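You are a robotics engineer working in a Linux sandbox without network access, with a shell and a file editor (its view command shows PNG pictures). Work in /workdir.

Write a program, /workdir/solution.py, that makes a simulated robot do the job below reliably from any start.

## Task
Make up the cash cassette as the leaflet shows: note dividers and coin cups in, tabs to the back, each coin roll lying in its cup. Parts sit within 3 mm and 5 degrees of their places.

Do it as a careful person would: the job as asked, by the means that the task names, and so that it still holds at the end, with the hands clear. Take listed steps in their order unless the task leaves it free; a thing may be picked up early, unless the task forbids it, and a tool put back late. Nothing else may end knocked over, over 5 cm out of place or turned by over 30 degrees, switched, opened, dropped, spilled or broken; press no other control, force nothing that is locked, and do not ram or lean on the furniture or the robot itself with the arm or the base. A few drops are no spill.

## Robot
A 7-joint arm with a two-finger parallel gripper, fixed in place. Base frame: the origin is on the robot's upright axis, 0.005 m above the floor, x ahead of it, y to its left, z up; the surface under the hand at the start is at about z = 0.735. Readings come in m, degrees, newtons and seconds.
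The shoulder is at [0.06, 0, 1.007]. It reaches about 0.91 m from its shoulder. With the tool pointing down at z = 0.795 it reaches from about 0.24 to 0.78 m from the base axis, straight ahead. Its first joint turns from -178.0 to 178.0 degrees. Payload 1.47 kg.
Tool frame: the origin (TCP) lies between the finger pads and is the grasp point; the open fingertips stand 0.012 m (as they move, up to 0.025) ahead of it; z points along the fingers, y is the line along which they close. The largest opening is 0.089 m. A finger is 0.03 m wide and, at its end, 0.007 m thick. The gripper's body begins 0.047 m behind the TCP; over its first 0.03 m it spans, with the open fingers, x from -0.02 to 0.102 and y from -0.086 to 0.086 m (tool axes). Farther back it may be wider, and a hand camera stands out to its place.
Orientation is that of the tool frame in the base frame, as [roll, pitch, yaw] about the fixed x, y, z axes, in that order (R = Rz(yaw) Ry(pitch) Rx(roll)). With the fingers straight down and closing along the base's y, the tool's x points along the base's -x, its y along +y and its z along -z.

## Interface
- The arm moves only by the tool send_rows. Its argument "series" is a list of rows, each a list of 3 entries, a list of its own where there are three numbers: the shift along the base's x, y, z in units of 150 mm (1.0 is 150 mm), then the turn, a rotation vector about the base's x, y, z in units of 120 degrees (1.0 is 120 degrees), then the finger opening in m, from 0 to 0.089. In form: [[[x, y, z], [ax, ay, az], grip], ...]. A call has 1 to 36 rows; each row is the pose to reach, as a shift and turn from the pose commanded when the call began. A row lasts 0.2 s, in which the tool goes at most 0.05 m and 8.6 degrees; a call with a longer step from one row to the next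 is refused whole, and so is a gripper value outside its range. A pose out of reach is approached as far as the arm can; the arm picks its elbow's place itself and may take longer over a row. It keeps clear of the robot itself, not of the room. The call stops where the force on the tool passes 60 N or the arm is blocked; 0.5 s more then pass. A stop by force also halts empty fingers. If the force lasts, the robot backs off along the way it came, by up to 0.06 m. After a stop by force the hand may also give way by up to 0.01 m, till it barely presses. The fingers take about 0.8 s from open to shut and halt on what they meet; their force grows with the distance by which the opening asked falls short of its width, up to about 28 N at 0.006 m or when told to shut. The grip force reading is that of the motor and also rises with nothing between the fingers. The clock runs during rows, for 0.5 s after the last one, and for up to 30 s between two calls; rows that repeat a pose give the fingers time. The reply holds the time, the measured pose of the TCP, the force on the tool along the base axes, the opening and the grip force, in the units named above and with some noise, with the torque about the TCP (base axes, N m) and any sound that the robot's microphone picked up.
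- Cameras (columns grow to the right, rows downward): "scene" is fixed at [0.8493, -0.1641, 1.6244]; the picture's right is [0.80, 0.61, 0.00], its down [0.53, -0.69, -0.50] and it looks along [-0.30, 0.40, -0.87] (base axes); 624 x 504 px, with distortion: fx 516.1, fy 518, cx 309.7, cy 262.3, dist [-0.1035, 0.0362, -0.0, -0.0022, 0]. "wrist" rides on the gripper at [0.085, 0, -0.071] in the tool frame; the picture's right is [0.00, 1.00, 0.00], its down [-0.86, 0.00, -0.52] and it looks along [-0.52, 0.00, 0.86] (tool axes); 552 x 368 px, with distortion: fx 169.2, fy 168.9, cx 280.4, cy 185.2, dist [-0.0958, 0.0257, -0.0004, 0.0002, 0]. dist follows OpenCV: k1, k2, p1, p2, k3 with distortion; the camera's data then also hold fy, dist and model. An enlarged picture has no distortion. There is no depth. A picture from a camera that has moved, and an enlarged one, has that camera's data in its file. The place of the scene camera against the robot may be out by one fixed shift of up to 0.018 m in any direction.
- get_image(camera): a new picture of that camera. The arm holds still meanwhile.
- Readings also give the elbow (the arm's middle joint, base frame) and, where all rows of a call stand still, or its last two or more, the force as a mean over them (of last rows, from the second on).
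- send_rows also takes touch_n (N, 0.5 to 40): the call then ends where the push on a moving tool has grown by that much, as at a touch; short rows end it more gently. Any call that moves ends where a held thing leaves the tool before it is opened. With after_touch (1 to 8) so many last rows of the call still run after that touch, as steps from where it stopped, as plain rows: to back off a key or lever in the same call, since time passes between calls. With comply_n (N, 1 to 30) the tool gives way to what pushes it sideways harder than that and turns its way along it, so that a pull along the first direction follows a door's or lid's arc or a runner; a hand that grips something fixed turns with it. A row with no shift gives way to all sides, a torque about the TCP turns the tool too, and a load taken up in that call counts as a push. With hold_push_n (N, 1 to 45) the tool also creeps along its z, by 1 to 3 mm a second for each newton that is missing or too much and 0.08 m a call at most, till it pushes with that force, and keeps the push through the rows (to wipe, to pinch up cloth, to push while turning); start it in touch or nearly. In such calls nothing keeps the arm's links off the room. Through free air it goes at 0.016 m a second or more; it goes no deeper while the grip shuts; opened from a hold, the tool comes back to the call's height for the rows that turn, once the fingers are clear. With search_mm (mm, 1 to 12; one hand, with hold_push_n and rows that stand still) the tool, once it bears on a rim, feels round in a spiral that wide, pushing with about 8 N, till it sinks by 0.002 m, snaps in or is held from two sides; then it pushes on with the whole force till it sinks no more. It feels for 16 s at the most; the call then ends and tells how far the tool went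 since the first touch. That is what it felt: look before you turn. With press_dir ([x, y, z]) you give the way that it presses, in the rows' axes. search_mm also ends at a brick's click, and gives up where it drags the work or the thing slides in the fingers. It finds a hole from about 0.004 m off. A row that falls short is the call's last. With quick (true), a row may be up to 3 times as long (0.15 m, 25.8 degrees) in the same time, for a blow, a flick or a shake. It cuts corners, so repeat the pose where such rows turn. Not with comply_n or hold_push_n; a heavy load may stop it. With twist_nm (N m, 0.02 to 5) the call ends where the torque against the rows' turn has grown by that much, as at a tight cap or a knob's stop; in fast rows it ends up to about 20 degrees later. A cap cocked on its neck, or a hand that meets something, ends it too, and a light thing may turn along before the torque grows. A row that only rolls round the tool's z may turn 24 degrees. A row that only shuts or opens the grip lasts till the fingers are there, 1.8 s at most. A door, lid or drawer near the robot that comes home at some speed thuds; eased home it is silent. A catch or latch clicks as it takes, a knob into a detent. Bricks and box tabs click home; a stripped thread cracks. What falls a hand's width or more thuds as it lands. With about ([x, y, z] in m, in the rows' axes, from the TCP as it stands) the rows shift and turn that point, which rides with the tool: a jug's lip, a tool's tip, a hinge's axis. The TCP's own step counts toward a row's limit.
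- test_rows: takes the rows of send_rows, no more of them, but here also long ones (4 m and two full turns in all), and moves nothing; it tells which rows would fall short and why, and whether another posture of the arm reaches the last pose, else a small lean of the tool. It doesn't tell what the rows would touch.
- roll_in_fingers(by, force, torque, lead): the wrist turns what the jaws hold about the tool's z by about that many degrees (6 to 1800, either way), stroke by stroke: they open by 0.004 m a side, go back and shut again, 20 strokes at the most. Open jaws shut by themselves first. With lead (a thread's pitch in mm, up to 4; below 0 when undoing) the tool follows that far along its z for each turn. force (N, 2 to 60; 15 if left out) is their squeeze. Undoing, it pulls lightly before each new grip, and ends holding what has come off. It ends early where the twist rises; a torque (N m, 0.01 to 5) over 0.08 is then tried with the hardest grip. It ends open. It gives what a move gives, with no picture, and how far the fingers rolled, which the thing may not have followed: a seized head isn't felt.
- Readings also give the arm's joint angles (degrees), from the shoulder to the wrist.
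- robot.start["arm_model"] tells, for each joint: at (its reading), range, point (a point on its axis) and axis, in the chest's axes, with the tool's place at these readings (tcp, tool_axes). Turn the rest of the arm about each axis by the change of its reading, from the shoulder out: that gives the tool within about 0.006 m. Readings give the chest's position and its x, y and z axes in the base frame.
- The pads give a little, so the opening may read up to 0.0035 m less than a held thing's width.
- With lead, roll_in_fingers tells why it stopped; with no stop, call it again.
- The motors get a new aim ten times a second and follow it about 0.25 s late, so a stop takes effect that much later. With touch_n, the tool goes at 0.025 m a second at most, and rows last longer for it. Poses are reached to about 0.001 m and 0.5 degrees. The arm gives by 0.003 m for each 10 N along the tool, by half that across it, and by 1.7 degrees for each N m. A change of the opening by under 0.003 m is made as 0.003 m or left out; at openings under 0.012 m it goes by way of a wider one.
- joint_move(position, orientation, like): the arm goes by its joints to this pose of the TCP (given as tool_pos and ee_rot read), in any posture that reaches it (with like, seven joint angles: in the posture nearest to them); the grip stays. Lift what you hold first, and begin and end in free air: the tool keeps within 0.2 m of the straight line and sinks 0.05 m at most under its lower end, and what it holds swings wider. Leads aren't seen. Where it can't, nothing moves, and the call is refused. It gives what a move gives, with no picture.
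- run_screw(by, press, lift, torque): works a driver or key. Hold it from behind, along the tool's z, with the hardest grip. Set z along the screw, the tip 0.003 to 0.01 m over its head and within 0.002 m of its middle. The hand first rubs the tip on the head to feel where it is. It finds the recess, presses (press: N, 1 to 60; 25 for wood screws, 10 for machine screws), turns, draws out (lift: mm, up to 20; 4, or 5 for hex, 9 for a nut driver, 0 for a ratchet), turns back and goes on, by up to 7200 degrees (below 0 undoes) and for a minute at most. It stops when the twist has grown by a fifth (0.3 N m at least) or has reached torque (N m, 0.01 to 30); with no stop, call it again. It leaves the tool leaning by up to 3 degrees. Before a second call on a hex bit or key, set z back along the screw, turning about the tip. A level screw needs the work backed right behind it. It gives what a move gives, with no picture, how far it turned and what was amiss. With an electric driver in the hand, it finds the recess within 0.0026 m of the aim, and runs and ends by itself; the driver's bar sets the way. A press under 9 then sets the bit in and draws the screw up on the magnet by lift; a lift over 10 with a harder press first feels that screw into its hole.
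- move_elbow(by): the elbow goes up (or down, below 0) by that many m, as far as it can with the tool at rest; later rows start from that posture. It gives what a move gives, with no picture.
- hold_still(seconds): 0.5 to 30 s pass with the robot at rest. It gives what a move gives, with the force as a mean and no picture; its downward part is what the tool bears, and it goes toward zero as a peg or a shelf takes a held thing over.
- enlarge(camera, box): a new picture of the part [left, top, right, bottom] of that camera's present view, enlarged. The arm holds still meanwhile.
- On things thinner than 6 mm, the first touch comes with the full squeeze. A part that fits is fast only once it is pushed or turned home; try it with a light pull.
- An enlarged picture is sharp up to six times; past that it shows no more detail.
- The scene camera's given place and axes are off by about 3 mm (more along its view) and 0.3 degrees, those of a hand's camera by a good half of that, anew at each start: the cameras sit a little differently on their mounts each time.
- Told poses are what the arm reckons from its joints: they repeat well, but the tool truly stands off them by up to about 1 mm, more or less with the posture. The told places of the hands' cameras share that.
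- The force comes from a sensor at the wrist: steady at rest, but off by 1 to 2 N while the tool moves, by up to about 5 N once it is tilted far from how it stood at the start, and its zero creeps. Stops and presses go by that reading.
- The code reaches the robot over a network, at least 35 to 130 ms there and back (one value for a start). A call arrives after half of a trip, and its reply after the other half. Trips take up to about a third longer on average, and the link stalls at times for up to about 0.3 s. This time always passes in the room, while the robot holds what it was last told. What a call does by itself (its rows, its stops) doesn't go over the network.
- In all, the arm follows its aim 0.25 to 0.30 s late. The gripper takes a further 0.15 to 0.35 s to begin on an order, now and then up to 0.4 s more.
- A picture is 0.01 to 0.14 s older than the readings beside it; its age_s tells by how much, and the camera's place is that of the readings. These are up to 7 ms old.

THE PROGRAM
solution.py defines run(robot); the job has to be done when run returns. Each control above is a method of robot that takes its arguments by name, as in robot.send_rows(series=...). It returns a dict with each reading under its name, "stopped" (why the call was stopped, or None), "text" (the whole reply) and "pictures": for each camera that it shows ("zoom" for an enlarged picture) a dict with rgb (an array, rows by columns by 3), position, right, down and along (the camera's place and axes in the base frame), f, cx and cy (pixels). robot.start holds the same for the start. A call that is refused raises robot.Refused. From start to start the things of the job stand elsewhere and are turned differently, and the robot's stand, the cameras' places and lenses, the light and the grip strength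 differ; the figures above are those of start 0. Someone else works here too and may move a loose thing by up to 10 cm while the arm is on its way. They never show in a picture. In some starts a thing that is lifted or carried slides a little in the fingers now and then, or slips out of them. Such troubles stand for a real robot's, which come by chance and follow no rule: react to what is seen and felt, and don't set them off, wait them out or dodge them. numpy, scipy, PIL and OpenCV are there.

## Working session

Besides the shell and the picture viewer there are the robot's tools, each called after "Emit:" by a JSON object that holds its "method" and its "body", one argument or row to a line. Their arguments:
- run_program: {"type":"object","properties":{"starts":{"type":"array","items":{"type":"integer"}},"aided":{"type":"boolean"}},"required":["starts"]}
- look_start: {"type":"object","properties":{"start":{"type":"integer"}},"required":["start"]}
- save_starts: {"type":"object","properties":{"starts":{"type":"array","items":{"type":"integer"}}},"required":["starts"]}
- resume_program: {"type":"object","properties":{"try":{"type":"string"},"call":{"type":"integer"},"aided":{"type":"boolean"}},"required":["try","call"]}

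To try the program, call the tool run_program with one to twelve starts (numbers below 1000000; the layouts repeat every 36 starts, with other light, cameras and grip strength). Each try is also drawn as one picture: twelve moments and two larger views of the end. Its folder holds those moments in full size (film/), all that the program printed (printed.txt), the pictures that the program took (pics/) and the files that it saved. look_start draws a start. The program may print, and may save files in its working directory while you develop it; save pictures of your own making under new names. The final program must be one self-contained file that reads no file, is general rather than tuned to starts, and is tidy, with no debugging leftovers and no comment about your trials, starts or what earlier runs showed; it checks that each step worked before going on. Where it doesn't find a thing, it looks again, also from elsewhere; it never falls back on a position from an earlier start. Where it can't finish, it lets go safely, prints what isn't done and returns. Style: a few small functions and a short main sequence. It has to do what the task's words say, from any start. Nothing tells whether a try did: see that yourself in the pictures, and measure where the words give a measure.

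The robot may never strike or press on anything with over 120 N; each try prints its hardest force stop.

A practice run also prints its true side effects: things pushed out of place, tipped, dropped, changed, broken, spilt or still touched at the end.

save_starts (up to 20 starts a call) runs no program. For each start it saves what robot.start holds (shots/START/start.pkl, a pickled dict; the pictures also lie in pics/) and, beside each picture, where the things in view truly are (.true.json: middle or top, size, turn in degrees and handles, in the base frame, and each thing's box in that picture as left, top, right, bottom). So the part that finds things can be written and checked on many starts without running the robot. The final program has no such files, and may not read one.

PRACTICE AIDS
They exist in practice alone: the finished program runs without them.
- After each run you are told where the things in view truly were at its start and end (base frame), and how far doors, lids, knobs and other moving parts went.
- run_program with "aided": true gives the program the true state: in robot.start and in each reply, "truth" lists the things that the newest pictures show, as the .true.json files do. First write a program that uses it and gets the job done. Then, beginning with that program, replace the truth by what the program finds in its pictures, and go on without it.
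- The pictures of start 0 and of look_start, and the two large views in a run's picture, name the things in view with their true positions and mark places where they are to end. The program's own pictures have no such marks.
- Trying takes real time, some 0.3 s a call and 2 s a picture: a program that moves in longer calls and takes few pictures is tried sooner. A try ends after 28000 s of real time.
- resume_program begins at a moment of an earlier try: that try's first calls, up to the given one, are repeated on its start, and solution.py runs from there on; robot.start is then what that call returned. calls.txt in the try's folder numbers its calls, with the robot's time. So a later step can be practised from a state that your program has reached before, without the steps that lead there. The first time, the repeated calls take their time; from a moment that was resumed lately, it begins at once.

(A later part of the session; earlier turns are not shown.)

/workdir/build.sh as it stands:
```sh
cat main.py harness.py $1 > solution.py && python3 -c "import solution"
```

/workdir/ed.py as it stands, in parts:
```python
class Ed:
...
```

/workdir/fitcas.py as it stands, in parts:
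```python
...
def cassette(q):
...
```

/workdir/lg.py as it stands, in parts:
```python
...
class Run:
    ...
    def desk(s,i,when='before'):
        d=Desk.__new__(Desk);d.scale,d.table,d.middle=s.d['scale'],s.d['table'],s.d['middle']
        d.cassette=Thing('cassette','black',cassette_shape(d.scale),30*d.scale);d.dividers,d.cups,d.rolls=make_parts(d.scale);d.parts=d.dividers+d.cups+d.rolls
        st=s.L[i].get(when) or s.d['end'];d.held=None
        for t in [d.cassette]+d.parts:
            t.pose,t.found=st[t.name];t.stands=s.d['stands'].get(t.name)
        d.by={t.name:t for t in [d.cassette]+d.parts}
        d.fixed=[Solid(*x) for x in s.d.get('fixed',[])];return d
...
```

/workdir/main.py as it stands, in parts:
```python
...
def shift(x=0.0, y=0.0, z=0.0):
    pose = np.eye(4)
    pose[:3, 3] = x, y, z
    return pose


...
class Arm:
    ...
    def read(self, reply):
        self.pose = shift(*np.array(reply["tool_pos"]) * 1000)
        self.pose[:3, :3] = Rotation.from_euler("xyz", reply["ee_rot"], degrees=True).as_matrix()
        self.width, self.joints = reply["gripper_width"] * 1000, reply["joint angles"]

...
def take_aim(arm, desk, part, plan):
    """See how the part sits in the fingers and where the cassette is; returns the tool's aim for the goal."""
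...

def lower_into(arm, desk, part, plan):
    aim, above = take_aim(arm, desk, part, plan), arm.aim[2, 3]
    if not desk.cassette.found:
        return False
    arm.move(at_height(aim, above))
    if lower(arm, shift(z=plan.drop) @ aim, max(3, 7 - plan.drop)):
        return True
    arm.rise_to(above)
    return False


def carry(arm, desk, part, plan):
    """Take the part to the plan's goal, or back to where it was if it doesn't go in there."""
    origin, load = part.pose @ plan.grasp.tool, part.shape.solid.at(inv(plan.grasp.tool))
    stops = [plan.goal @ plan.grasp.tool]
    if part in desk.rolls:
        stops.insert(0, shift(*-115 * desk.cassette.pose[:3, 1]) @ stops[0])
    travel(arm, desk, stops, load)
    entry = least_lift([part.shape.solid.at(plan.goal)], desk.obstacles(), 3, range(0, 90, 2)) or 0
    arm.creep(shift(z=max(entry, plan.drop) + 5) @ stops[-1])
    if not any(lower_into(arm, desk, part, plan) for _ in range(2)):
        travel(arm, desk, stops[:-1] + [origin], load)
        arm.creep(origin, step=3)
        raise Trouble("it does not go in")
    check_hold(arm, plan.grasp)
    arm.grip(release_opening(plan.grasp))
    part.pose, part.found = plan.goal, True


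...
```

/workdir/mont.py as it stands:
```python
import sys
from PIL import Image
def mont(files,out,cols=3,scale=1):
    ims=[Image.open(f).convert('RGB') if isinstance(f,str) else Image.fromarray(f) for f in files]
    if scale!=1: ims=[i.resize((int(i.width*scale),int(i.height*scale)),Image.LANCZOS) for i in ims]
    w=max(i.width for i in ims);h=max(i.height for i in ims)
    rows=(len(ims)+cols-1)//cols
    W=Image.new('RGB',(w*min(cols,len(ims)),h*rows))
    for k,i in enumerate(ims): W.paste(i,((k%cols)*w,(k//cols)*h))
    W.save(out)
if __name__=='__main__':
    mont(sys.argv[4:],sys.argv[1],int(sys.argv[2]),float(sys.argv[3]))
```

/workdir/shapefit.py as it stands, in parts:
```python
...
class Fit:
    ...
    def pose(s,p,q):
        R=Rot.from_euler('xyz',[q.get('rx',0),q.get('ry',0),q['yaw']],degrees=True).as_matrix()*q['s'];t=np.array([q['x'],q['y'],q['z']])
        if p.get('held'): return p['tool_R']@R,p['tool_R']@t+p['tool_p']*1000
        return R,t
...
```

```bash
cd /workdir && grep -v '^$' runs/011_start43/printed.txt | tail -22 | cut -c1-260; cat x1.py; cat sm.py; cat lg.py; cat ed.py
```

```text
  #91 send_rows n=8 T t=164.4 p=[744.1 110.5 839.8] F=[-0.5, -0.9, -0.1] M=[-0.06, 0.18, 0.04] g=4.4 q=[-10  42  18  88  20  36 -70] stopped in row 4: the force on the tool changed by as much as was asked; the commanded pose now lies on the row's line, as far 
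  #92 send_rows n=7 T t=166.4 p=[744.3 110.5 829.6] F=[-0.4, -0.7, 0.4] M=[0.04, 0.09, 0.04] g=4.4 q=[-10  43  18  88  20  35 -70] stopped in row 7: the force on the tool changed by as much as was asked; the commanded pose now lies on the row's line, as far al
EXP rack 0 False [-0.1  0.9  6.6  0.5 -0.1 -0.2]
  #93 send_rows n=5  t=183.7 p=[743.2 110.8 829. ] F=[5.3, 2.1, 4.8] M=[0.05, -0.15, -0.06] g=4.4 q=[-11  44  19  88  20  36 -70] 
EXP search [ 1.2  1.1  6.   0.3 -0.3  0.4] None clock: 183.7 tool_pos: [0.7432, 0.1108, 0.829] ee_rot: [-179.0, -29.6, 56.9] contact_force: [5.3, 2.1, 4.8] mean force: [-0.41, -0.77, 4.6] ft_torque: [0.05, -0.15, -0.06] gripper_width: 0.0044 grippe
  #94 send_rows n=1  t=184.5 p=[742.5 110.9 840.1] F=[5.9, 1.6, 0.4] M=[0.26, -0.37, 0.16] g=4.4 q=[-11  42  19  88  20  37 -69] 
        err [-0.7  0.1 -2.9  0.   0.2 -0.4]
  #95 send_rows n=2  t=185.5 p=[742.9 110.4 839.1] F=[4.1, 0.8, 1.1] M=[0.08, -0.16, 0.12] g=4.4 q=[-11  42  19  88  20  36 -69] 
        err [-1.1 -1.  -3.9  0.1  0.5 -0.6]
  #96 send_rows n=2  t=186.6 p=[742.2 110.3 842.4] F=[1.2, 0.0, 1.1] M=[0.05, -0.01, 0.07] g=4.4 q=[-11  42  19  88  20  37 -69] 
        err [-2.8 -2.1 -4.5 -0.2  1.  -0.9]
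CRASH Traceback (most recent call last):
  File "solution.py", line 1219, in run
    try: _run(_Robot(robot))
         ~~~~^^^^^^^^^^^^^^^
  File "solution.py", line 1242, in _exp
    arm.move(shift(z=20) @ a); arm.move(shift(z=20) @ a @ inv(arm.pose) @ arm.aim)
                               ~~~~~~~~^^^^^^^^^^^^^^^^^^^^^^^^^^^^^^^^^^^^^^^^^^^
  File "solution.py", line 653, in move
    raise Trouble("the arm was stopped on its way")
<run_path>.Trouble: the arm was stopped on its way
END cpu 22 clock 186.6
def _exp(robot):
    arm = Arm(robot); desk = Desk(arm); part = desk.dividers[0]; _S["part"] = part.name
    desk.inspect(part); plan = plan_step(desk, part); slot = part.pose
    _wrap(Arm, "grip", after=lambda r, b, arm, o: _S.update(at=arm.pose))
    pick(arm, desk, part, plan); origin = _S["at"]
    load = part.shape.solid.at(inv(plan.grasp.tool))
    travel(arm, desk, [plan.goal @ plan.grasp.tool], load)
    aim = take_aim(arm, desk, part, plan); above = arm.aim[2, 3]; C = desk.cassette.pose[:3, :3]
    for dy, pitch in ((0, 0), (2, 0), (-2, 0), (0, 2), (0, -2), (3.5, 0), (-3.5, 0), (-3, 3.5), (3, -3.5), (6, 0), (-6, 0)):
        a = shift(*C @ [0, dy, 0]) @ shift(*aim[:3, 3]) @ turn(*C[:, 0] * pitch) @ shift(*-aim[:3, 3]) @ aim
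        arm.move(at_height(a, above)); M0 = np.array(robot.last["ft_torque"])
        ok = lower(arm, shift(z=0.5) @ a, 3); short = arm.pose[2, 3] - a[2, 3]; M = (np.array(robot.last["ft_torque"]) - M0) @ C * 1000
        arm.rise_to(above); arm.picture(NEAR)
        print("EXP", dy, pitch, ok, round(short, 1), M, [t for t in _truth(arm, "divider") if t[1][2] > 0.81], np.round(arm.pose @ inv(plan.grasp.tool))[:3, 3])
    travel(arm, desk, [origin], load)
    for dx in (0, 0.5, -0.5, 1, -1, 2):
        a = shift(*slot[:3, 0] * dx) @ origin
        arm.move(shift(z=20) @ a); arm.move(shift(z=20) @ a @ inv(arm.pose) @ arm.aim)
        ok = lower(arm, a, 3); print("EXP rack", dx, ok, _rel(slot, arm.pose @ inv(origin) @ slot))
        if not ok:
            r = robot.send_rows(series=[[[0, 0, 0], [0, 0, 0], 0]] * 5, hold_push_n=5, search_mm=3, press_dir=[0, 0, -1])
            arm.read(r); arm.aim = arm.pose
            print("EXP search", _rel(slot, arm.pose @ inv(origin) @ slot), r["stopped"], r["text"][:200].replace("\n", " "))
        arm.rise_to(a[2, 3] + 20)
    arm.picture(NEAR); print("EXP", _truth(arm, "divider"))
_run = _exp
import sys,glob,re
for f in sorted(glob.glob(f'runs/{sys.argv[1]}*/printed.txt')):
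    print('#####',f[5:-12]);part='';ev=[];pic=0
    for l in open(f):
        l=l.strip()
        if l.startswith('=='): part=l[3:].rsplit(' ',1)[0].strip();ev=[]
        elif ' PIC ' in l: pic=l.split()[2]
        elif l.startswith('TEXT'): ev.append(f'[{call}]'+('SLIP' if 'left the tool' in l else re.sub(r'.*\(row \d+: ','',l)[:34]))
        elif l.startswith('#'):
            call=l.split()[0]
            if 'stopped' in l and 'left the' not in l: ev.append(f'[{call}]'+('touch' if 'as was asked' in l else l[l.index('stopped'):][:50]))
        elif 'LOST' in l or 'UNSURE' in l: ev.append(f'p{pic} '+('lost ' if 'LOST' in l else 'unsure ')+l[:l.index('[')-1].replace(part,'it'))
        elif l.startswith(('held','hover')):
            v=[float(x) for x in re.findall(r'-?\d+\.\d*',l)]
            if v[0]<.6 or max(map(abs,v[2:]))>2.5: ev.append(f'p{pic} '+re.sub(' +',' ',l))
        elif l.startswith('RESULT'):
            if ev or 'True' not in l: print(' ',re.sub(' +',' ',l[7:]),'|','; '.join(ev)[:int(sys.argv[2]) if len(sys.argv)>2 else 400])
            ev=[]
        elif part and l.startswith(part+':'): ev.append(l[len(part)+2:][:26].upper())
        elif l.startswith(('CRASH','Not done','END','FINAL','The cassette')) or l.startswith('DESK') and '[]' not in l: print(' ',l[:150],*ev);ev=[]
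from main import *
import main,pickle,glob,sys,time
from mont import mont
np.set_printoptions(precision=1,suppress=True,linewidth=220)
def rel(a,b):
    d=inv(a)@b;return np.r_[d[:3,3],Rotation.from_matrix(d[:3,:3]).as_rotvec(degrees=True)]
def draw(v,items,k=2):
    im=cv2.resize(np.clip(v.rgb*1.3,0,255).astype(np.uint8),None,fx=k,fy=k,interpolation=cv2.INTER_CUBIC)
    items=[(s,q) for s,q in items if q is not None]
    for sh,pose in items:
        P,_=sh.edges(apply(inv(pose),v.eye));P=apply(pose,P);P=P[v.shows(P,[s.solid.at(q) for s,q in items if q is not pose])]
        for x,y in (v.project(P)+.5)*k-.5: im[int(round(y)),int(round(x))]=(255,0,255)
    return im
class Run:
    def __init__(s,name):
        s.dir=sorted(glob.glob(f'runs/*{name}'))[-1];s.d=pickle.load(open(s.dir+'/log.pkl','rb'));s.L=s.d['log']
        s.light=Light();vars(s.light).update(s.d['light'])
    def view(s,i):
        e=s.L[i];p=dict(e['pic']);p['rgb']=cv2.imdecode(p['png'],1)
        return View(p,camera_pose(p)@e['corr'],hand_solid(round(e['width'])).at(e['pose'],.5),s.light)
    def desk(s,i,when='before'):
        d=Desk.__new__(Desk);d.scale,d.table,d.middle=s.d['scale'],s.d['table'],s.d['middle']
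        d.cassette=Thing('cassette','black',cassette_shape(d.scale),30*d.scale);d.dividers,d.cups,d.rolls=make_parts(d.scale);d.parts=d.dividers+d.cups+d.rolls
        st=s.L[i].get(when) or s.d['end'];d.held=None
        for t in [d.cassette]+d.parts:
            t.pose,t.found=st[t.name];t.stands=s.d['stands'].get(t.name)
        d.by={t.name:t for t in [d.cassette]+d.parts}
        d.fixed=[Solid(*x) for x in s.d.get('fixed',[])];return d
    def show(s,idx,cols=3,k=1,over=True,out='v/a.png'):
        ims=[]
        for i in idx:
            d=s.desk(i,'after');m=s.L[i].get('match');im=draw(s.view(i),[(t.shape,t.pose) for t in d.others(None)]+([(d.by[m[0]].shape,m[2])] if m and not d.by[m[0]].found else []) if over else [],k)
            cv2.putText(im,f"{i} #{s.L[i]['call']}",(3,14),0,.5,(255,255,0));ims.append(im)
        mont(ims,out,cols)
    def truth(s,i,word):
        return [(t['name'],t['centre'],t['yaw'],t['tilt'],t['foot_top_z']) for t in s.L[i]['truth'] if word in t['name']]
if __name__=='__main__':
    Run(sys.argv[1]).show([int(a) for a in sys.argv[2].split(',')],*[eval(a) for a in sys.argv[3:]])
class Ed:
    def __init__(s,f='main.py'): s.f=f;s.s=open(f).read()
    def __call__(s,a,b):
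        assert s.s.count(a)>=1,a
        s.s=s.s.replace(a,b);open(s.f,'w').write(s.s)
    def span(s,a,z,b):
        i=s.s.index(a);j=s.s.index(z,i) if z else len(s.s);s.s=s.s[:i]+b+s.s[j:];open(s.f,'w').write(s.s)
```

```bash
cd /workdir && cp main.py main_v2.py && cat > /tmp/e.py <<'EOF'
from ed import Ed
rep=Ed('main.py')
rep('''def lower_into(arm, desk, part, plan):
    aim, above = take_aim(arm, desk, part, plan), arm.aim[2, 3]
''','''def lower_into(arm, desk, part, plan, forward):
    aim, above = shift(*-forward * desk.cassette.pose[:3, 1]) @ take_aim(arm, desk, part, plan), arm.aim[2, 3]
''')
rep('''    if not any(lower_into(arm, desk, part, plan) for _ in range(2)):''','''    if not any(lower_into(arm, desk, part, plan, y) for y in ((0.7, 3.5, 6) if part in desk.dividers else (0, 0))):''')
EOF
python3 -c "exec(open('/tmp/e.py').read())" && sh build.sh && echo ok
```

```text
ok
```

Emit:
{"method": "run_program", "body": {
  "starts": [50,51,52,53,55,56,57,58],
  "aided": true
}}

```text
start 50: the program ran to its end; ended at 842 s after 518 calls; force stops 0; side effects: none; picture: runs/012_start50/film.png
truly, at the start (base frame, m): cash cassette middle [0.517, 0.466, 0.768], turned -37.0 degrees; two euro coin cup middle [0.295, 0.66, 0.764], turned -30.0 degrees; two euro coin roll middle [0.385, 0.337, 0.754], turned -50.0 degrees; one euro coin cup middle [0.645, 0.172, 0.764], turned -31.0 degrees; one euro coin roll middle [0.505, 0.236, 0.753], turned -39.0 degrees; fifty cent coin cup middle [0.844, 0.346, 0.764], turned -15.0 degrees; fifty cent coin roll middle [0.237, 0.437, 0.753], turned -25.0 degrees; twenty cent coin cup middle [0.087, 0.504, 0.764], turned -26.0 degrees; twenty cent coin roll middle [0.483, 0.296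, 0.752], turned -30.0 degrees; ten cent coin cup middle [0.185, 0.708, 0.764], turned -52.0 degrees; ten cent coin roll middle [0.542, 0.2, 0.751], turned -30.0 degrees; five cent coin cup middle [0.226, 0.547, 0.764], turned -48.0 degrees; five cent coin roll middle [0.313, 0.332, 0.752], turned -49.0 degrees; two cent coin cup middle [0.729, 0.329, 0.764], turned -38.0 degrees; two cent coin roll middle [0.419, 0.283, 0.751], turned -27.0 degrees; one cent coin cup middle [0.709, 0.144, 0.764], turned -39.0 degrees
truly, at the end (base frame, m): cash cassette middle [0.517, 0.466, 0.768], turned -37.0 degrees; two euro coin cup middle [0.361, 0.541, 0.77], turned -37.0 degrees; two euro coin roll middle [0.36, 0.542, 0.763], turned 144.0 degrees; one euro coin cup middle [0.4, 0.512, 0.77], turned -37.0 degrees; one euro coin roll middle [0.399, 0.511, 0.762], turned -37.0 degrees; fifty cent coin cup middle [0.439, 0.483, 0.77], turned -37.0 degrees; fifty cent coin roll middle [0.438, 0.483, 0.763], turned -37.0 degrees; twenty cent coin cup middle [0.477, 0.454, 0.77], turned -37.0 degrees; twenty cent coin roll middle [0.477, 0.454, 0.762], turned -36.0 degrees; ten cent coin cup middle [0.516, 0.425, 0.77], turned -37.0 degrees; ten cent coin roll middle [0.517, 0.425, 0.761], turned -36.0 degrees; five cent coin cup middle [0.556, 0.396, 0.77], turned -36.0 degrees; five cent coin roll middle [0.555, 0.396, 0.762], turned -37.0 degrees; two cent coin cup middle [0.595, 0.367, 0.77], turned -37.0 degrees; two cent coin roll middle [0.596, 0.367, 0.76], turned -36.0 degrees; one cent coin cup middle [0.634, 0.338, 0.77], turned -37.0 degrees

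start 51: the program ran to its end; ended at 1028 s after 665 calls; force stops 0; side effects: none; picture: runs/012_start51/film.png
truly, at the start (base frame, m): cash cassette middle [0.637, 0.306, 0.774], turned -50.0 degrees; two euro coin cup middle [0.459, 0.517, 0.77], turned -53.0 degrees; two euro coin roll middle [0.449, 0.195, 0.759], turned -65.0 degrees; one euro coin cup middle [0.683, -0.015, 0.77], turned -45.0 degrees; one euro coin roll middle [0.582, 0.068, 0.758], turned -66.0 degrees; fifty cent coin cup middle [0.89, 0.057, 0.77], turned -64.0 degrees; fifty cent coin roll middle [0.344, 0.316, 0.758], turned -52.0 degrees; twenty cent coin cup middle [0.246, 0.44, 0.77], turned -41.0 degrees; twenty cent coin roll middle [0.517, 0.092, 0.757], turned -63.0 degrees; ten cent coin cup middle [0.351, 0.547, 0.77], turned -49.0 degrees; ten cent coin roll middle [0.576, -0.02, 0.756], turned -55.0 degrees; five cent coin cup middle [0.368, 0.426, 0.77], turned -49.0 degrees; five cent coin roll middle [0.451, 0.263, 0.757], turned -57.0 degrees; two cent coin cup middle [0.803, 0.097, 0.77], turned -46.0 degrees; two cent coin roll middle [0.483, 0.151, 0.756], turned -55.0 degrees; one cent coin cup middle [0.68, -0.121, 0.77], turned -64.0 degrees
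truly, at the end (base frame, m): cash cassette middle [0.637, 0.306, 0.774], turned -50.0 degrees; two euro coin cup middle [0.494, 0.422, 0.776], turned -50.0 degrees; two euro coin roll middle [0.494, 0.422, 0.77], turned -50.0 degrees; one euro coin cup middle [0.527, 0.383, 0.776], turned -50.0 degrees; one euro coin roll middle [0.527, 0.383, 0.769], turned -51.0 degrees; fifty cent coin cup middle [0.559, 0.343, 0.776], turned -50.0 degrees; fifty cent coin roll middle [0.561, 0.344, 0.769], turned -51.0 degrees; twenty cent coin cup middle [0.593, 0.303, 0.776], turned -50.0 degrees; twenty cent coin roll middle [0.594, 0.304, 0.768], turned -50.0 degrees; ten cent coin cup middle [0.626, 0.264, 0.776], turned -50.0 degrees; ten cent coin roll middle [0.627, 0.264, 0.767], turned -50.0 degrees; five cent coin cup middle [0.659, 0.223, 0.776], turned -50.0 degrees; five cent coin roll middle [0.663, 0.22, 0.767], turned -50.0 degrees; two cent coin cup middle [0.692, 0.184, 0.776], turned -50.0 degrees; two cent coin roll middle [0.695, 0.181, 0.766], turned -51.0 degrees; one cent coin cup middle [0.725, 0.144, 0.776], turned -50.0 degrees

start 52: the program ran to its end; ended at 838 s after 532 calls; force stops 0; side effects: none; picture: runs/012_start52/film.png
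truly, at the start (base frame, m): cash cassette middle [0.619, 0.269, 0.761], turned -55.0 degrees; two euro coin cup middle [0.486, 0.517, 0.757], turned -57.0 degrees; two euro coin roll middle [0.472, 0.207, 0.745], turned -45.0 degrees; one euro coin cup middle [0.65, -0.05, 0.757], turned -53.0 degrees; one euro coin roll middle [0.551, 0.04, 0.744], turned -35.0 degrees; fifty cent coin cup middle [0.862, 0.019, 0.757], turned -47.0 degrees; fifty cent coin roll middle [0.332, 0.323, 0.744], turned -57.0 degrees; twenty cent coin cup middle [0.311, 0.492, 0.757], turned -68.0 degrees; twenty cent coin roll middle [0.517, 0.097, 0.743], turned -39.0 degrees; ten cent coin cup middle [0.423, 0.579, 0.757], turned -74.0 degrees; ten cent coin roll middle [0.577, -0.018, 0.742], turned -61.0 degrees; five cent coin cup middle [0.37, 0.433, 0.757], turned -53.0 degrees; five cent coin roll middle [0.388, 0.233, 0.743], turned -51.0 degrees; two cent coin cup middle [0.8, 0.065, 0.757], turned -54.0 degrees; two cent coin roll middle [0.47, 0.138, 0.741], turned -43.0 degrees; one cent coin cup middle [0.764, -0.087, 0.757], turned -59.0 degrees
truly, at the end (base frame, m): cash cassette middle [0.619, 0.269, 0.761], turned -55.0 degrees; two euro coin cup middle [0.478, 0.405, 0.763], turned -55.0 degrees; two euro coin roll middle [0.478, 0.403, 0.756], turned -55.0 degrees; one euro coin cup middle [0.51, 0.36, 0.763], turned -55.0 degrees; one euro coin roll middle [0.51, 0.359, 0.755], turned 125.0 degrees; fifty cent coin cup middle [0.541, 0.315, 0.763], turned -55.0 degrees; fifty cent coin roll middle [0.543, 0.31, 0.756], turned -55.0 degrees; twenty cent coin cup middle [0.573, 0.27, 0.763], turned -55.0 degrees; twenty cent coin roll middle [0.571, 0.268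, 0.754], turned -55.0 degrees; ten cent coin cup middle [0.604, 0.225, 0.763], turned -55.0 degrees; ten cent coin roll middle [0.603, 0.224, 0.753], turned -55.0 degrees; five cent coin cup middle [0.635, 0.18, 0.763], turned -55.0 degrees; five cent coin roll middle [0.635, 0.179, 0.753], turned -56.0 degrees; two cent coin cup middle [0.667, 0.134, 0.763], turned -55.0 degrees; two cent coin roll middle [0.668, 0.133, 0.753], turned -55.0 degrees; one cent coin cup middle [0.698, 0.089, 0.763], turned -55.0 degrees

start 53: the program ran to its end; ended at 930 s after 565 calls; force stops 0; side effects: none; picture: runs/012_start53/film.png
truly, at the start (base frame, m): cash cassette middle [0.601, 0.319, 0.775], turned -49.0 degrees; two euro coin cup middle [0.44, 0.545, 0.771], turned -45.0 degrees; two euro coin roll middle [0.435, 0.224, 0.76], turned -53.0 degrees; one euro coin cup middle [0.672, 0.022, 0.771], turned -54.0 degrees; one euro coin roll middle [0.54, 0.075, 0.758], turned -45.0 degrees; fifty cent coin cup middle [0.865, 0.058, 0.771], turned -53.0 degrees; fifty cent coin roll middle [0.329, 0.342, 0.759], turned -54.0 degrees; twenty cent coin cup middle [0.272, 0.511, 0.771], turned -24.0 degrees; twenty cent coin roll middle [0.499, 0.105, 0.758], turned -45.0 degrees; ten cent coin cup middle [0.385, 0.614, 0.771], turned -39.0 degrees; ten cent coin roll middle [0.603, 0.049, 0.757], turned -64.0 degrees; five cent coin cup middle [0.331, 0.437, 0.771], turned -53.0 degrees; five cent coin roll middle [0.377, 0.245, 0.757], turned -38.0 degrees; two cent coin cup middle [0.809, 0.147, 0.771], turned -53.0 degrees; two cent coin roll middle [0.465, 0.159, 0.756], turned -81.0 degrees; one cent coin cup middle [0.702, -0.088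, 0.771], turned -38.0 degrees
truly, at the end (base frame, m): cash cassette middle [0.601, 0.319, 0.775], turned -49.0 degrees; two euro coin cup middle [0.452, 0.434, 0.777], turned -49.0 degrees; two euro coin roll middle [0.453, 0.434, 0.771], turned -48.0 degrees; one euro coin cup middle [0.486, 0.394, 0.777], turned -48.0 degrees; one euro coin roll middle [0.486, 0.395, 0.769], turned -48.0 degrees; fifty cent coin cup middle [0.521, 0.355, 0.777], turned -49.0 degrees; fifty cent coin roll middle [0.521, 0.355, 0.769], turned -48.0 degrees; twenty cent coin cup middle [0.556, 0.315, 0.777], turned -49.0 degrees; ten cent coin cup middle [0.59, 0.275, 0.777], turned -49.0 degrees; five cent coin cup middle [0.626, 0.235, 0.777], turned -48.0 degrees; five cent coin roll middle [0.626, 0.235, 0.768], turned -48.0 degrees; two cent coin cup middle [0.66, 0.195, 0.777], turned -48.0 degrees; two cent coin roll middle [0.661, 0.195, 0.767], turned -49.0 degrees; one cent coin cup middle [0.696, 0.156, 0.777], turned -49.0 degrees; one cent coin roll middle [0.699, 0.151, 0.766], turned -49.0 degrees; note divider middle [0.576, 0.438, 0.789], turned -49.0 degrees

start 55: the program ran to its end; ended at 1190 s after 763 calls; force stops 0; side effects: none; picture: runs/012_start55/film.png
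truly, at the start (base frame, m): cash cassette middle [0.609, 0.334, 0.761], turned -49.0 degrees; two euro coin cup middle [0.443, 0.551, 0.757], turned -41.0 degrees; two euro coin roll middle [0.42, 0.214, 0.747], turned -68.0 degrees; one euro coin cup middle [0.664, 0.023, 0.757], turned -41.0 degrees; one euro coin roll middle [0.575, 0.111, 0.746], turned -61.0 degrees; fifty cent coin cup middle [0.855, 0.086, 0.757], turned -53.0 degrees; fifty cent coin roll middle [0.302, 0.342, 0.746], turned -33.0 degrees; twenty cent coin cup middle [0.249, 0.525, 0.757], turned -22.0 degrees; twenty cent coin roll middle [0.481, 0.124, 0.745], turned -58.0 degrees; ten cent coin cup middle [0.386, 0.67, 0.757], turned -31.0 degrees; ten cent coin roll middle [0.602, 0.05, 0.744], turned -57.0 degrees; five cent coin cup middle [0.266, 0.397, 0.757], turned -45.0 degrees; five cent coin roll middle [0.358, 0.256, 0.745], turned -44.0 degrees; two cent coin cup middle [0.789, 0.133, 0.757], turned -65.0 degrees; two cent coin roll middle [0.509, 0.214, 0.743], turned -42.0 degrees; one cent coin cup middle [0.719, -0.03, 0.757], turned -44.0 degrees
truly, at the end (base frame, m): cash cassette middle [0.609, 0.334, 0.761], turned -49.0 degrees; two euro coin cup middle [0.473, 0.443, 0.763], turned -49.0 degrees; two euro coin roll middle [0.472, 0.442, 0.757], turned -48.0 degrees; one euro coin cup middle [0.505, 0.405, 0.763], turned -49.0 degrees; one euro coin roll middle [0.501, 0.408, 0.755], turned -49.0 degrees; fifty cent coin cup middle [0.536, 0.368, 0.763], turned -49.0 degrees; fifty cent coin roll middle [0.533, 0.371, 0.756], turned -49.0 degrees; twenty cent coin cup middle [0.568, 0.331, 0.763], turned -50.0 degrees; twenty cent coin roll middle [0.564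, 0.334, 0.755], turned -50.0 degrees; ten cent coin cup middle [0.599, 0.294, 0.763], turned -49.0 degrees; ten cent coin roll middle [0.595, 0.298, 0.753], turned -49.0 degrees; five cent coin cup middle [0.631, 0.257, 0.763], turned -49.0 degrees; five cent coin roll middle [0.628, 0.261, 0.754], turned -49.0 degrees; two cent coin cup middle [0.662, 0.22, 0.763], turned -49.0 degrees; two cent coin roll middle [0.662, 0.22, 0.753], turned -48.0 degrees; one cent coin cup middle [0.694, 0.183, 0.763], turned -49.0 degrees

start 56: the program ran to its end; ended at 1232 s after 739 calls; force stops 0; side effects: none; picture: runs/012_start56/film.png
truly, at the start (base frame, m): cash cassette middle [0.668, 0.23, 0.762], turned -58.0 degrees; two euro coin cup middle [0.589, 0.517, 0.759], turned -66.0 degrees; two euro coin roll middle [0.48, 0.16, 0.748], turned -89.0 degrees; one euro coin cup middle [0.693, -0.061, 0.759], turned -49.0 degrees; one euro coin roll middle [0.531, -0.021, 0.747], turned -72.0 degrees; fifty cent coin cup middle [0.914, -0.039, 0.759], turned -66.0 degrees; fifty cent coin roll middle [0.384, 0.315, 0.747], turned -66.0 degrees; twenty cent coin cup middle [0.32, 0.447, 0.759], turned -39.0 degrees; twenty cent coin roll middle [0.493, 0.03, 0.746], turned -43.0 degrees; ten cent coin cup middle [0.457, 0.577, 0.759], turned -70.0 degrees; ten cent coin roll middle [0.572, -0.07, 0.745], turned -64.0 degrees; five cent coin cup middle [0.383, 0.385, 0.759], turned -61.0 degrees; five cent coin roll middle [0.456, 0.226, 0.746], turned -55.0 degrees; two cent coin cup middle [0.811, 0.002, 0.759], turned -79.0 degrees; two cent coin roll middle [0.577, 0.087, 0.745], turned -55.0 degrees; one cent coin cup middle [0.681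, -0.164, 0.759], turned -54.0 degrees
truly, at the end (base frame, m): cash cassette middle [0.668, 0.23, 0.762], turned -58.0 degrees; two euro coin cup middle [0.549, 0.357, 0.764], turned -58.0 degrees; two euro coin roll middle [0.548, 0.358, 0.758], turned 122.0 degrees; one euro coin cup middle [0.575, 0.316, 0.764], turned -58.0 degrees; one euro coin roll middle [0.568, 0.312, 0.756], turned -58.0 degrees; fifty cent coin cup middle [0.601, 0.275, 0.764], turned -58.0 degrees; fifty cent coin roll middle [0.6, 0.274, 0.757], turned -58.0 degrees; twenty cent coin cup middle [0.627, 0.233, 0.764], turned -57.0 degrees; twenty cent coin roll middle [0.623, 0.229, 0.756], turned -58.0 degrees; ten cent coin cup middle [0.653, 0.192, 0.764], turned -58.0 degrees; ten cent coin roll middle [0.648, 0.189, 0.755], turned -58.0 degrees; five cent coin cup middle [0.679, 0.15, 0.764], turned -57.0 degrees; five cent coin roll middle [0.675, 0.148, 0.755], turned -58.0 degrees; two cent coin cup middle [0.705, 0.109, 0.764], turned -57.0 degrees; two cent coin roll middle [0.704, 0.109, 0.754], turned -58.0 degrees; one cent coin cup middle [0.731, 0.068, 0.764], turned -58.0 degrees

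start 57: the program ran to its end; ended at 1152 s after 715 calls; force stops 0; side effects: none; picture: runs/012_start57/film.png
truly, at the start (base frame, m): cash cassette middle [0.594, 0.338, 0.766], turned -44.0 degrees; two euro coin cup middle [0.456, 0.559, 0.762], turned -45.0 degrees; two euro coin roll middle [0.445, 0.238, 0.752], turned -49.0 degrees; one euro coin cup middle [0.708, 0.036, 0.762], turned -50.0 degrees; one euro coin roll middle [0.563, 0.083, 0.751], turned -32.0 degrees; fifty cent coin cup middle [0.848, 0.064, 0.762], turned -48.0 degrees; fifty cent coin roll middle [0.312, 0.34, 0.751], turned -55.0 degrees; twenty cent coin cup middle [0.247, 0.529, 0.762], turned -36.0 degrees; twenty cent coin roll middle [0.496, 0.131, 0.75], turned -53.0 degrees; ten cent coin cup middle [0.396, 0.61, 0.762], turned -38.0 degrees; ten cent coin roll middle [0.593, 0.039, 0.749], turned -46.0 degrees; five cent coin cup middle [0.36, 0.469, 0.762], turned -43.0 degrees; five cent coin roll middle [0.407, 0.27, 0.75], turned -50.0 degrees; two cent coin cup middle [0.845, 0.19, 0.762], turned -43.0 degrees; two cent coin roll middle [0.447, 0.172, 0.748], turned -29.0 degrees; one cent coin cup middle [0.693, -0.071, 0.762], turned -57.0 degrees
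truly, at the end (base frame, m): cash cassette middle [0.594, 0.338, 0.766], turned -44.0 degrees; two euro coin cup middle [0.449, 0.433, 0.768], turned -44.0 degrees; two euro coin roll middle [0.45, 0.432, 0.762], turned -45.0 degrees; one euro coin cup middle [0.483, 0.399, 0.768], turned -44.0 degrees; one euro coin roll middle [0.485, 0.401, 0.76], turned 138.0 degrees; fifty cent coin cup middle [0.519, 0.365, 0.768], turned -44.0 degrees; fifty cent coin roll middle [0.522, 0.361, 0.761], turned -44.0 degrees; twenty cent coin cup middle [0.553, 0.331, 0.768], turned -44.0 degrees; twenty cent coin roll middle [0.551, 0.333, 0.76], turned -44.0 degrees; ten cent coin cup middle [0.588, 0.298, 0.768], turned -44.0 degrees; ten cent coin roll middle [0.588, 0.297, 0.759], turned -44.0 degrees; five cent coin cup middle [0.623, 0.264, 0.768], turned -44.0 degrees; five cent coin roll middle [0.62, 0.266, 0.76], turned -43.0 degrees; two cent coin cup middle [0.658, 0.229, 0.768], turned -44.0 degrees; two cent coin roll middle [0.658, 0.228, 0.758], turned -44.0 degrees; one cent coin cup middle [0.693, 0.195, 0.768], turned -44.0 degrees

start 58: the program ran to its end; ended at 806 s after 525 calls; force stops 0; side effects: none; picture: runs/012_start58/film.png
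truly, at the start (base frame, m): cash cassette middle [0.64, 0.29, 0.775], turned -53.0 degrees; two euro coin cup middle [0.584, 0.559, 0.771], turned -52.0 degrees; two euro coin roll middle [0.451, 0.211, 0.761], turned -36.0 degrees; one euro coin cup middle [0.631, -0.034, 0.771], turned -70.0 degrees; one euro coin roll middle [0.528, 0.051, 0.759], turned -48.0 degrees; fifty cent coin cup middle [0.82, 0.023, 0.771], turned -51.0 degrees; fifty cent coin roll middle [0.374, 0.37, 0.76], turned -46.0 degrees; twenty cent coin cup middle [0.258, 0.507, 0.771], turned -42.0 degrees; twenty cent coin roll middle [0.547, 0.143, 0.759], turned -61.0 degrees; ten cent coin cup middle [0.44, 0.533, 0.771], turned -23.0 degrees; ten cent coin roll middle [0.594, 0.035, 0.758], turned -70.0 degrees; five cent coin cup middle [0.324, 0.424, 0.771], turned -71.0 degrees; five cent coin roll middle [0.419, 0.263, 0.758], turned -38.0 degrees; two cent coin cup middle [0.794, 0.089, 0.771], turned -52.0 degrees; two cent coin roll middle [0.444, 0.138, 0.757], turned -44.0 degrees; one cent coin cup middle [0.726, -0.062, 0.771], turned -56.0 degrees
truly, at the end (base frame, m): cash cassette middle [0.641, 0.29, 0.775], turned -53.0 degrees; two euro coin cup middle [0.508, 0.41, 0.777], turned -53.0 degrees; two euro coin roll middle [0.508, 0.41, 0.771], turned -55.0 degrees; one euro coin cup middle [0.538, 0.371, 0.777], turned -53.0 degrees; one euro coin roll middle [0.538, 0.371, 0.77], turned -55.0 degrees; fifty cent coin cup middle [0.568, 0.331, 0.777], turned -53.0 degrees; fifty cent coin roll middle [0.57, 0.332, 0.77], turned -53.0 degrees; twenty cent coin cup middle [0.598, 0.29, 0.777], turned -53.0 degrees; twenty cent coin roll middle [0.595, 0.294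, 0.769], turned -53.0 degrees; ten cent coin cup middle [0.628, 0.25, 0.777], turned -53.0 degrees; ten cent coin roll middle [0.624, 0.254, 0.768], turned -53.0 degrees; five cent coin cup middle [0.658, 0.21, 0.777], turned -53.0 degrees; five cent coin roll middle [0.657, 0.21, 0.769], turned -53.0 degrees; two cent coin cup middle [0.688, 0.169, 0.777], turned -53.0 degrees; two cent coin roll middle [0.688, 0.169, 0.767], turned -54.0 degrees; one cent coin cup middle [0.718, 0.129, 0.777], turned -53.0 degrees
```

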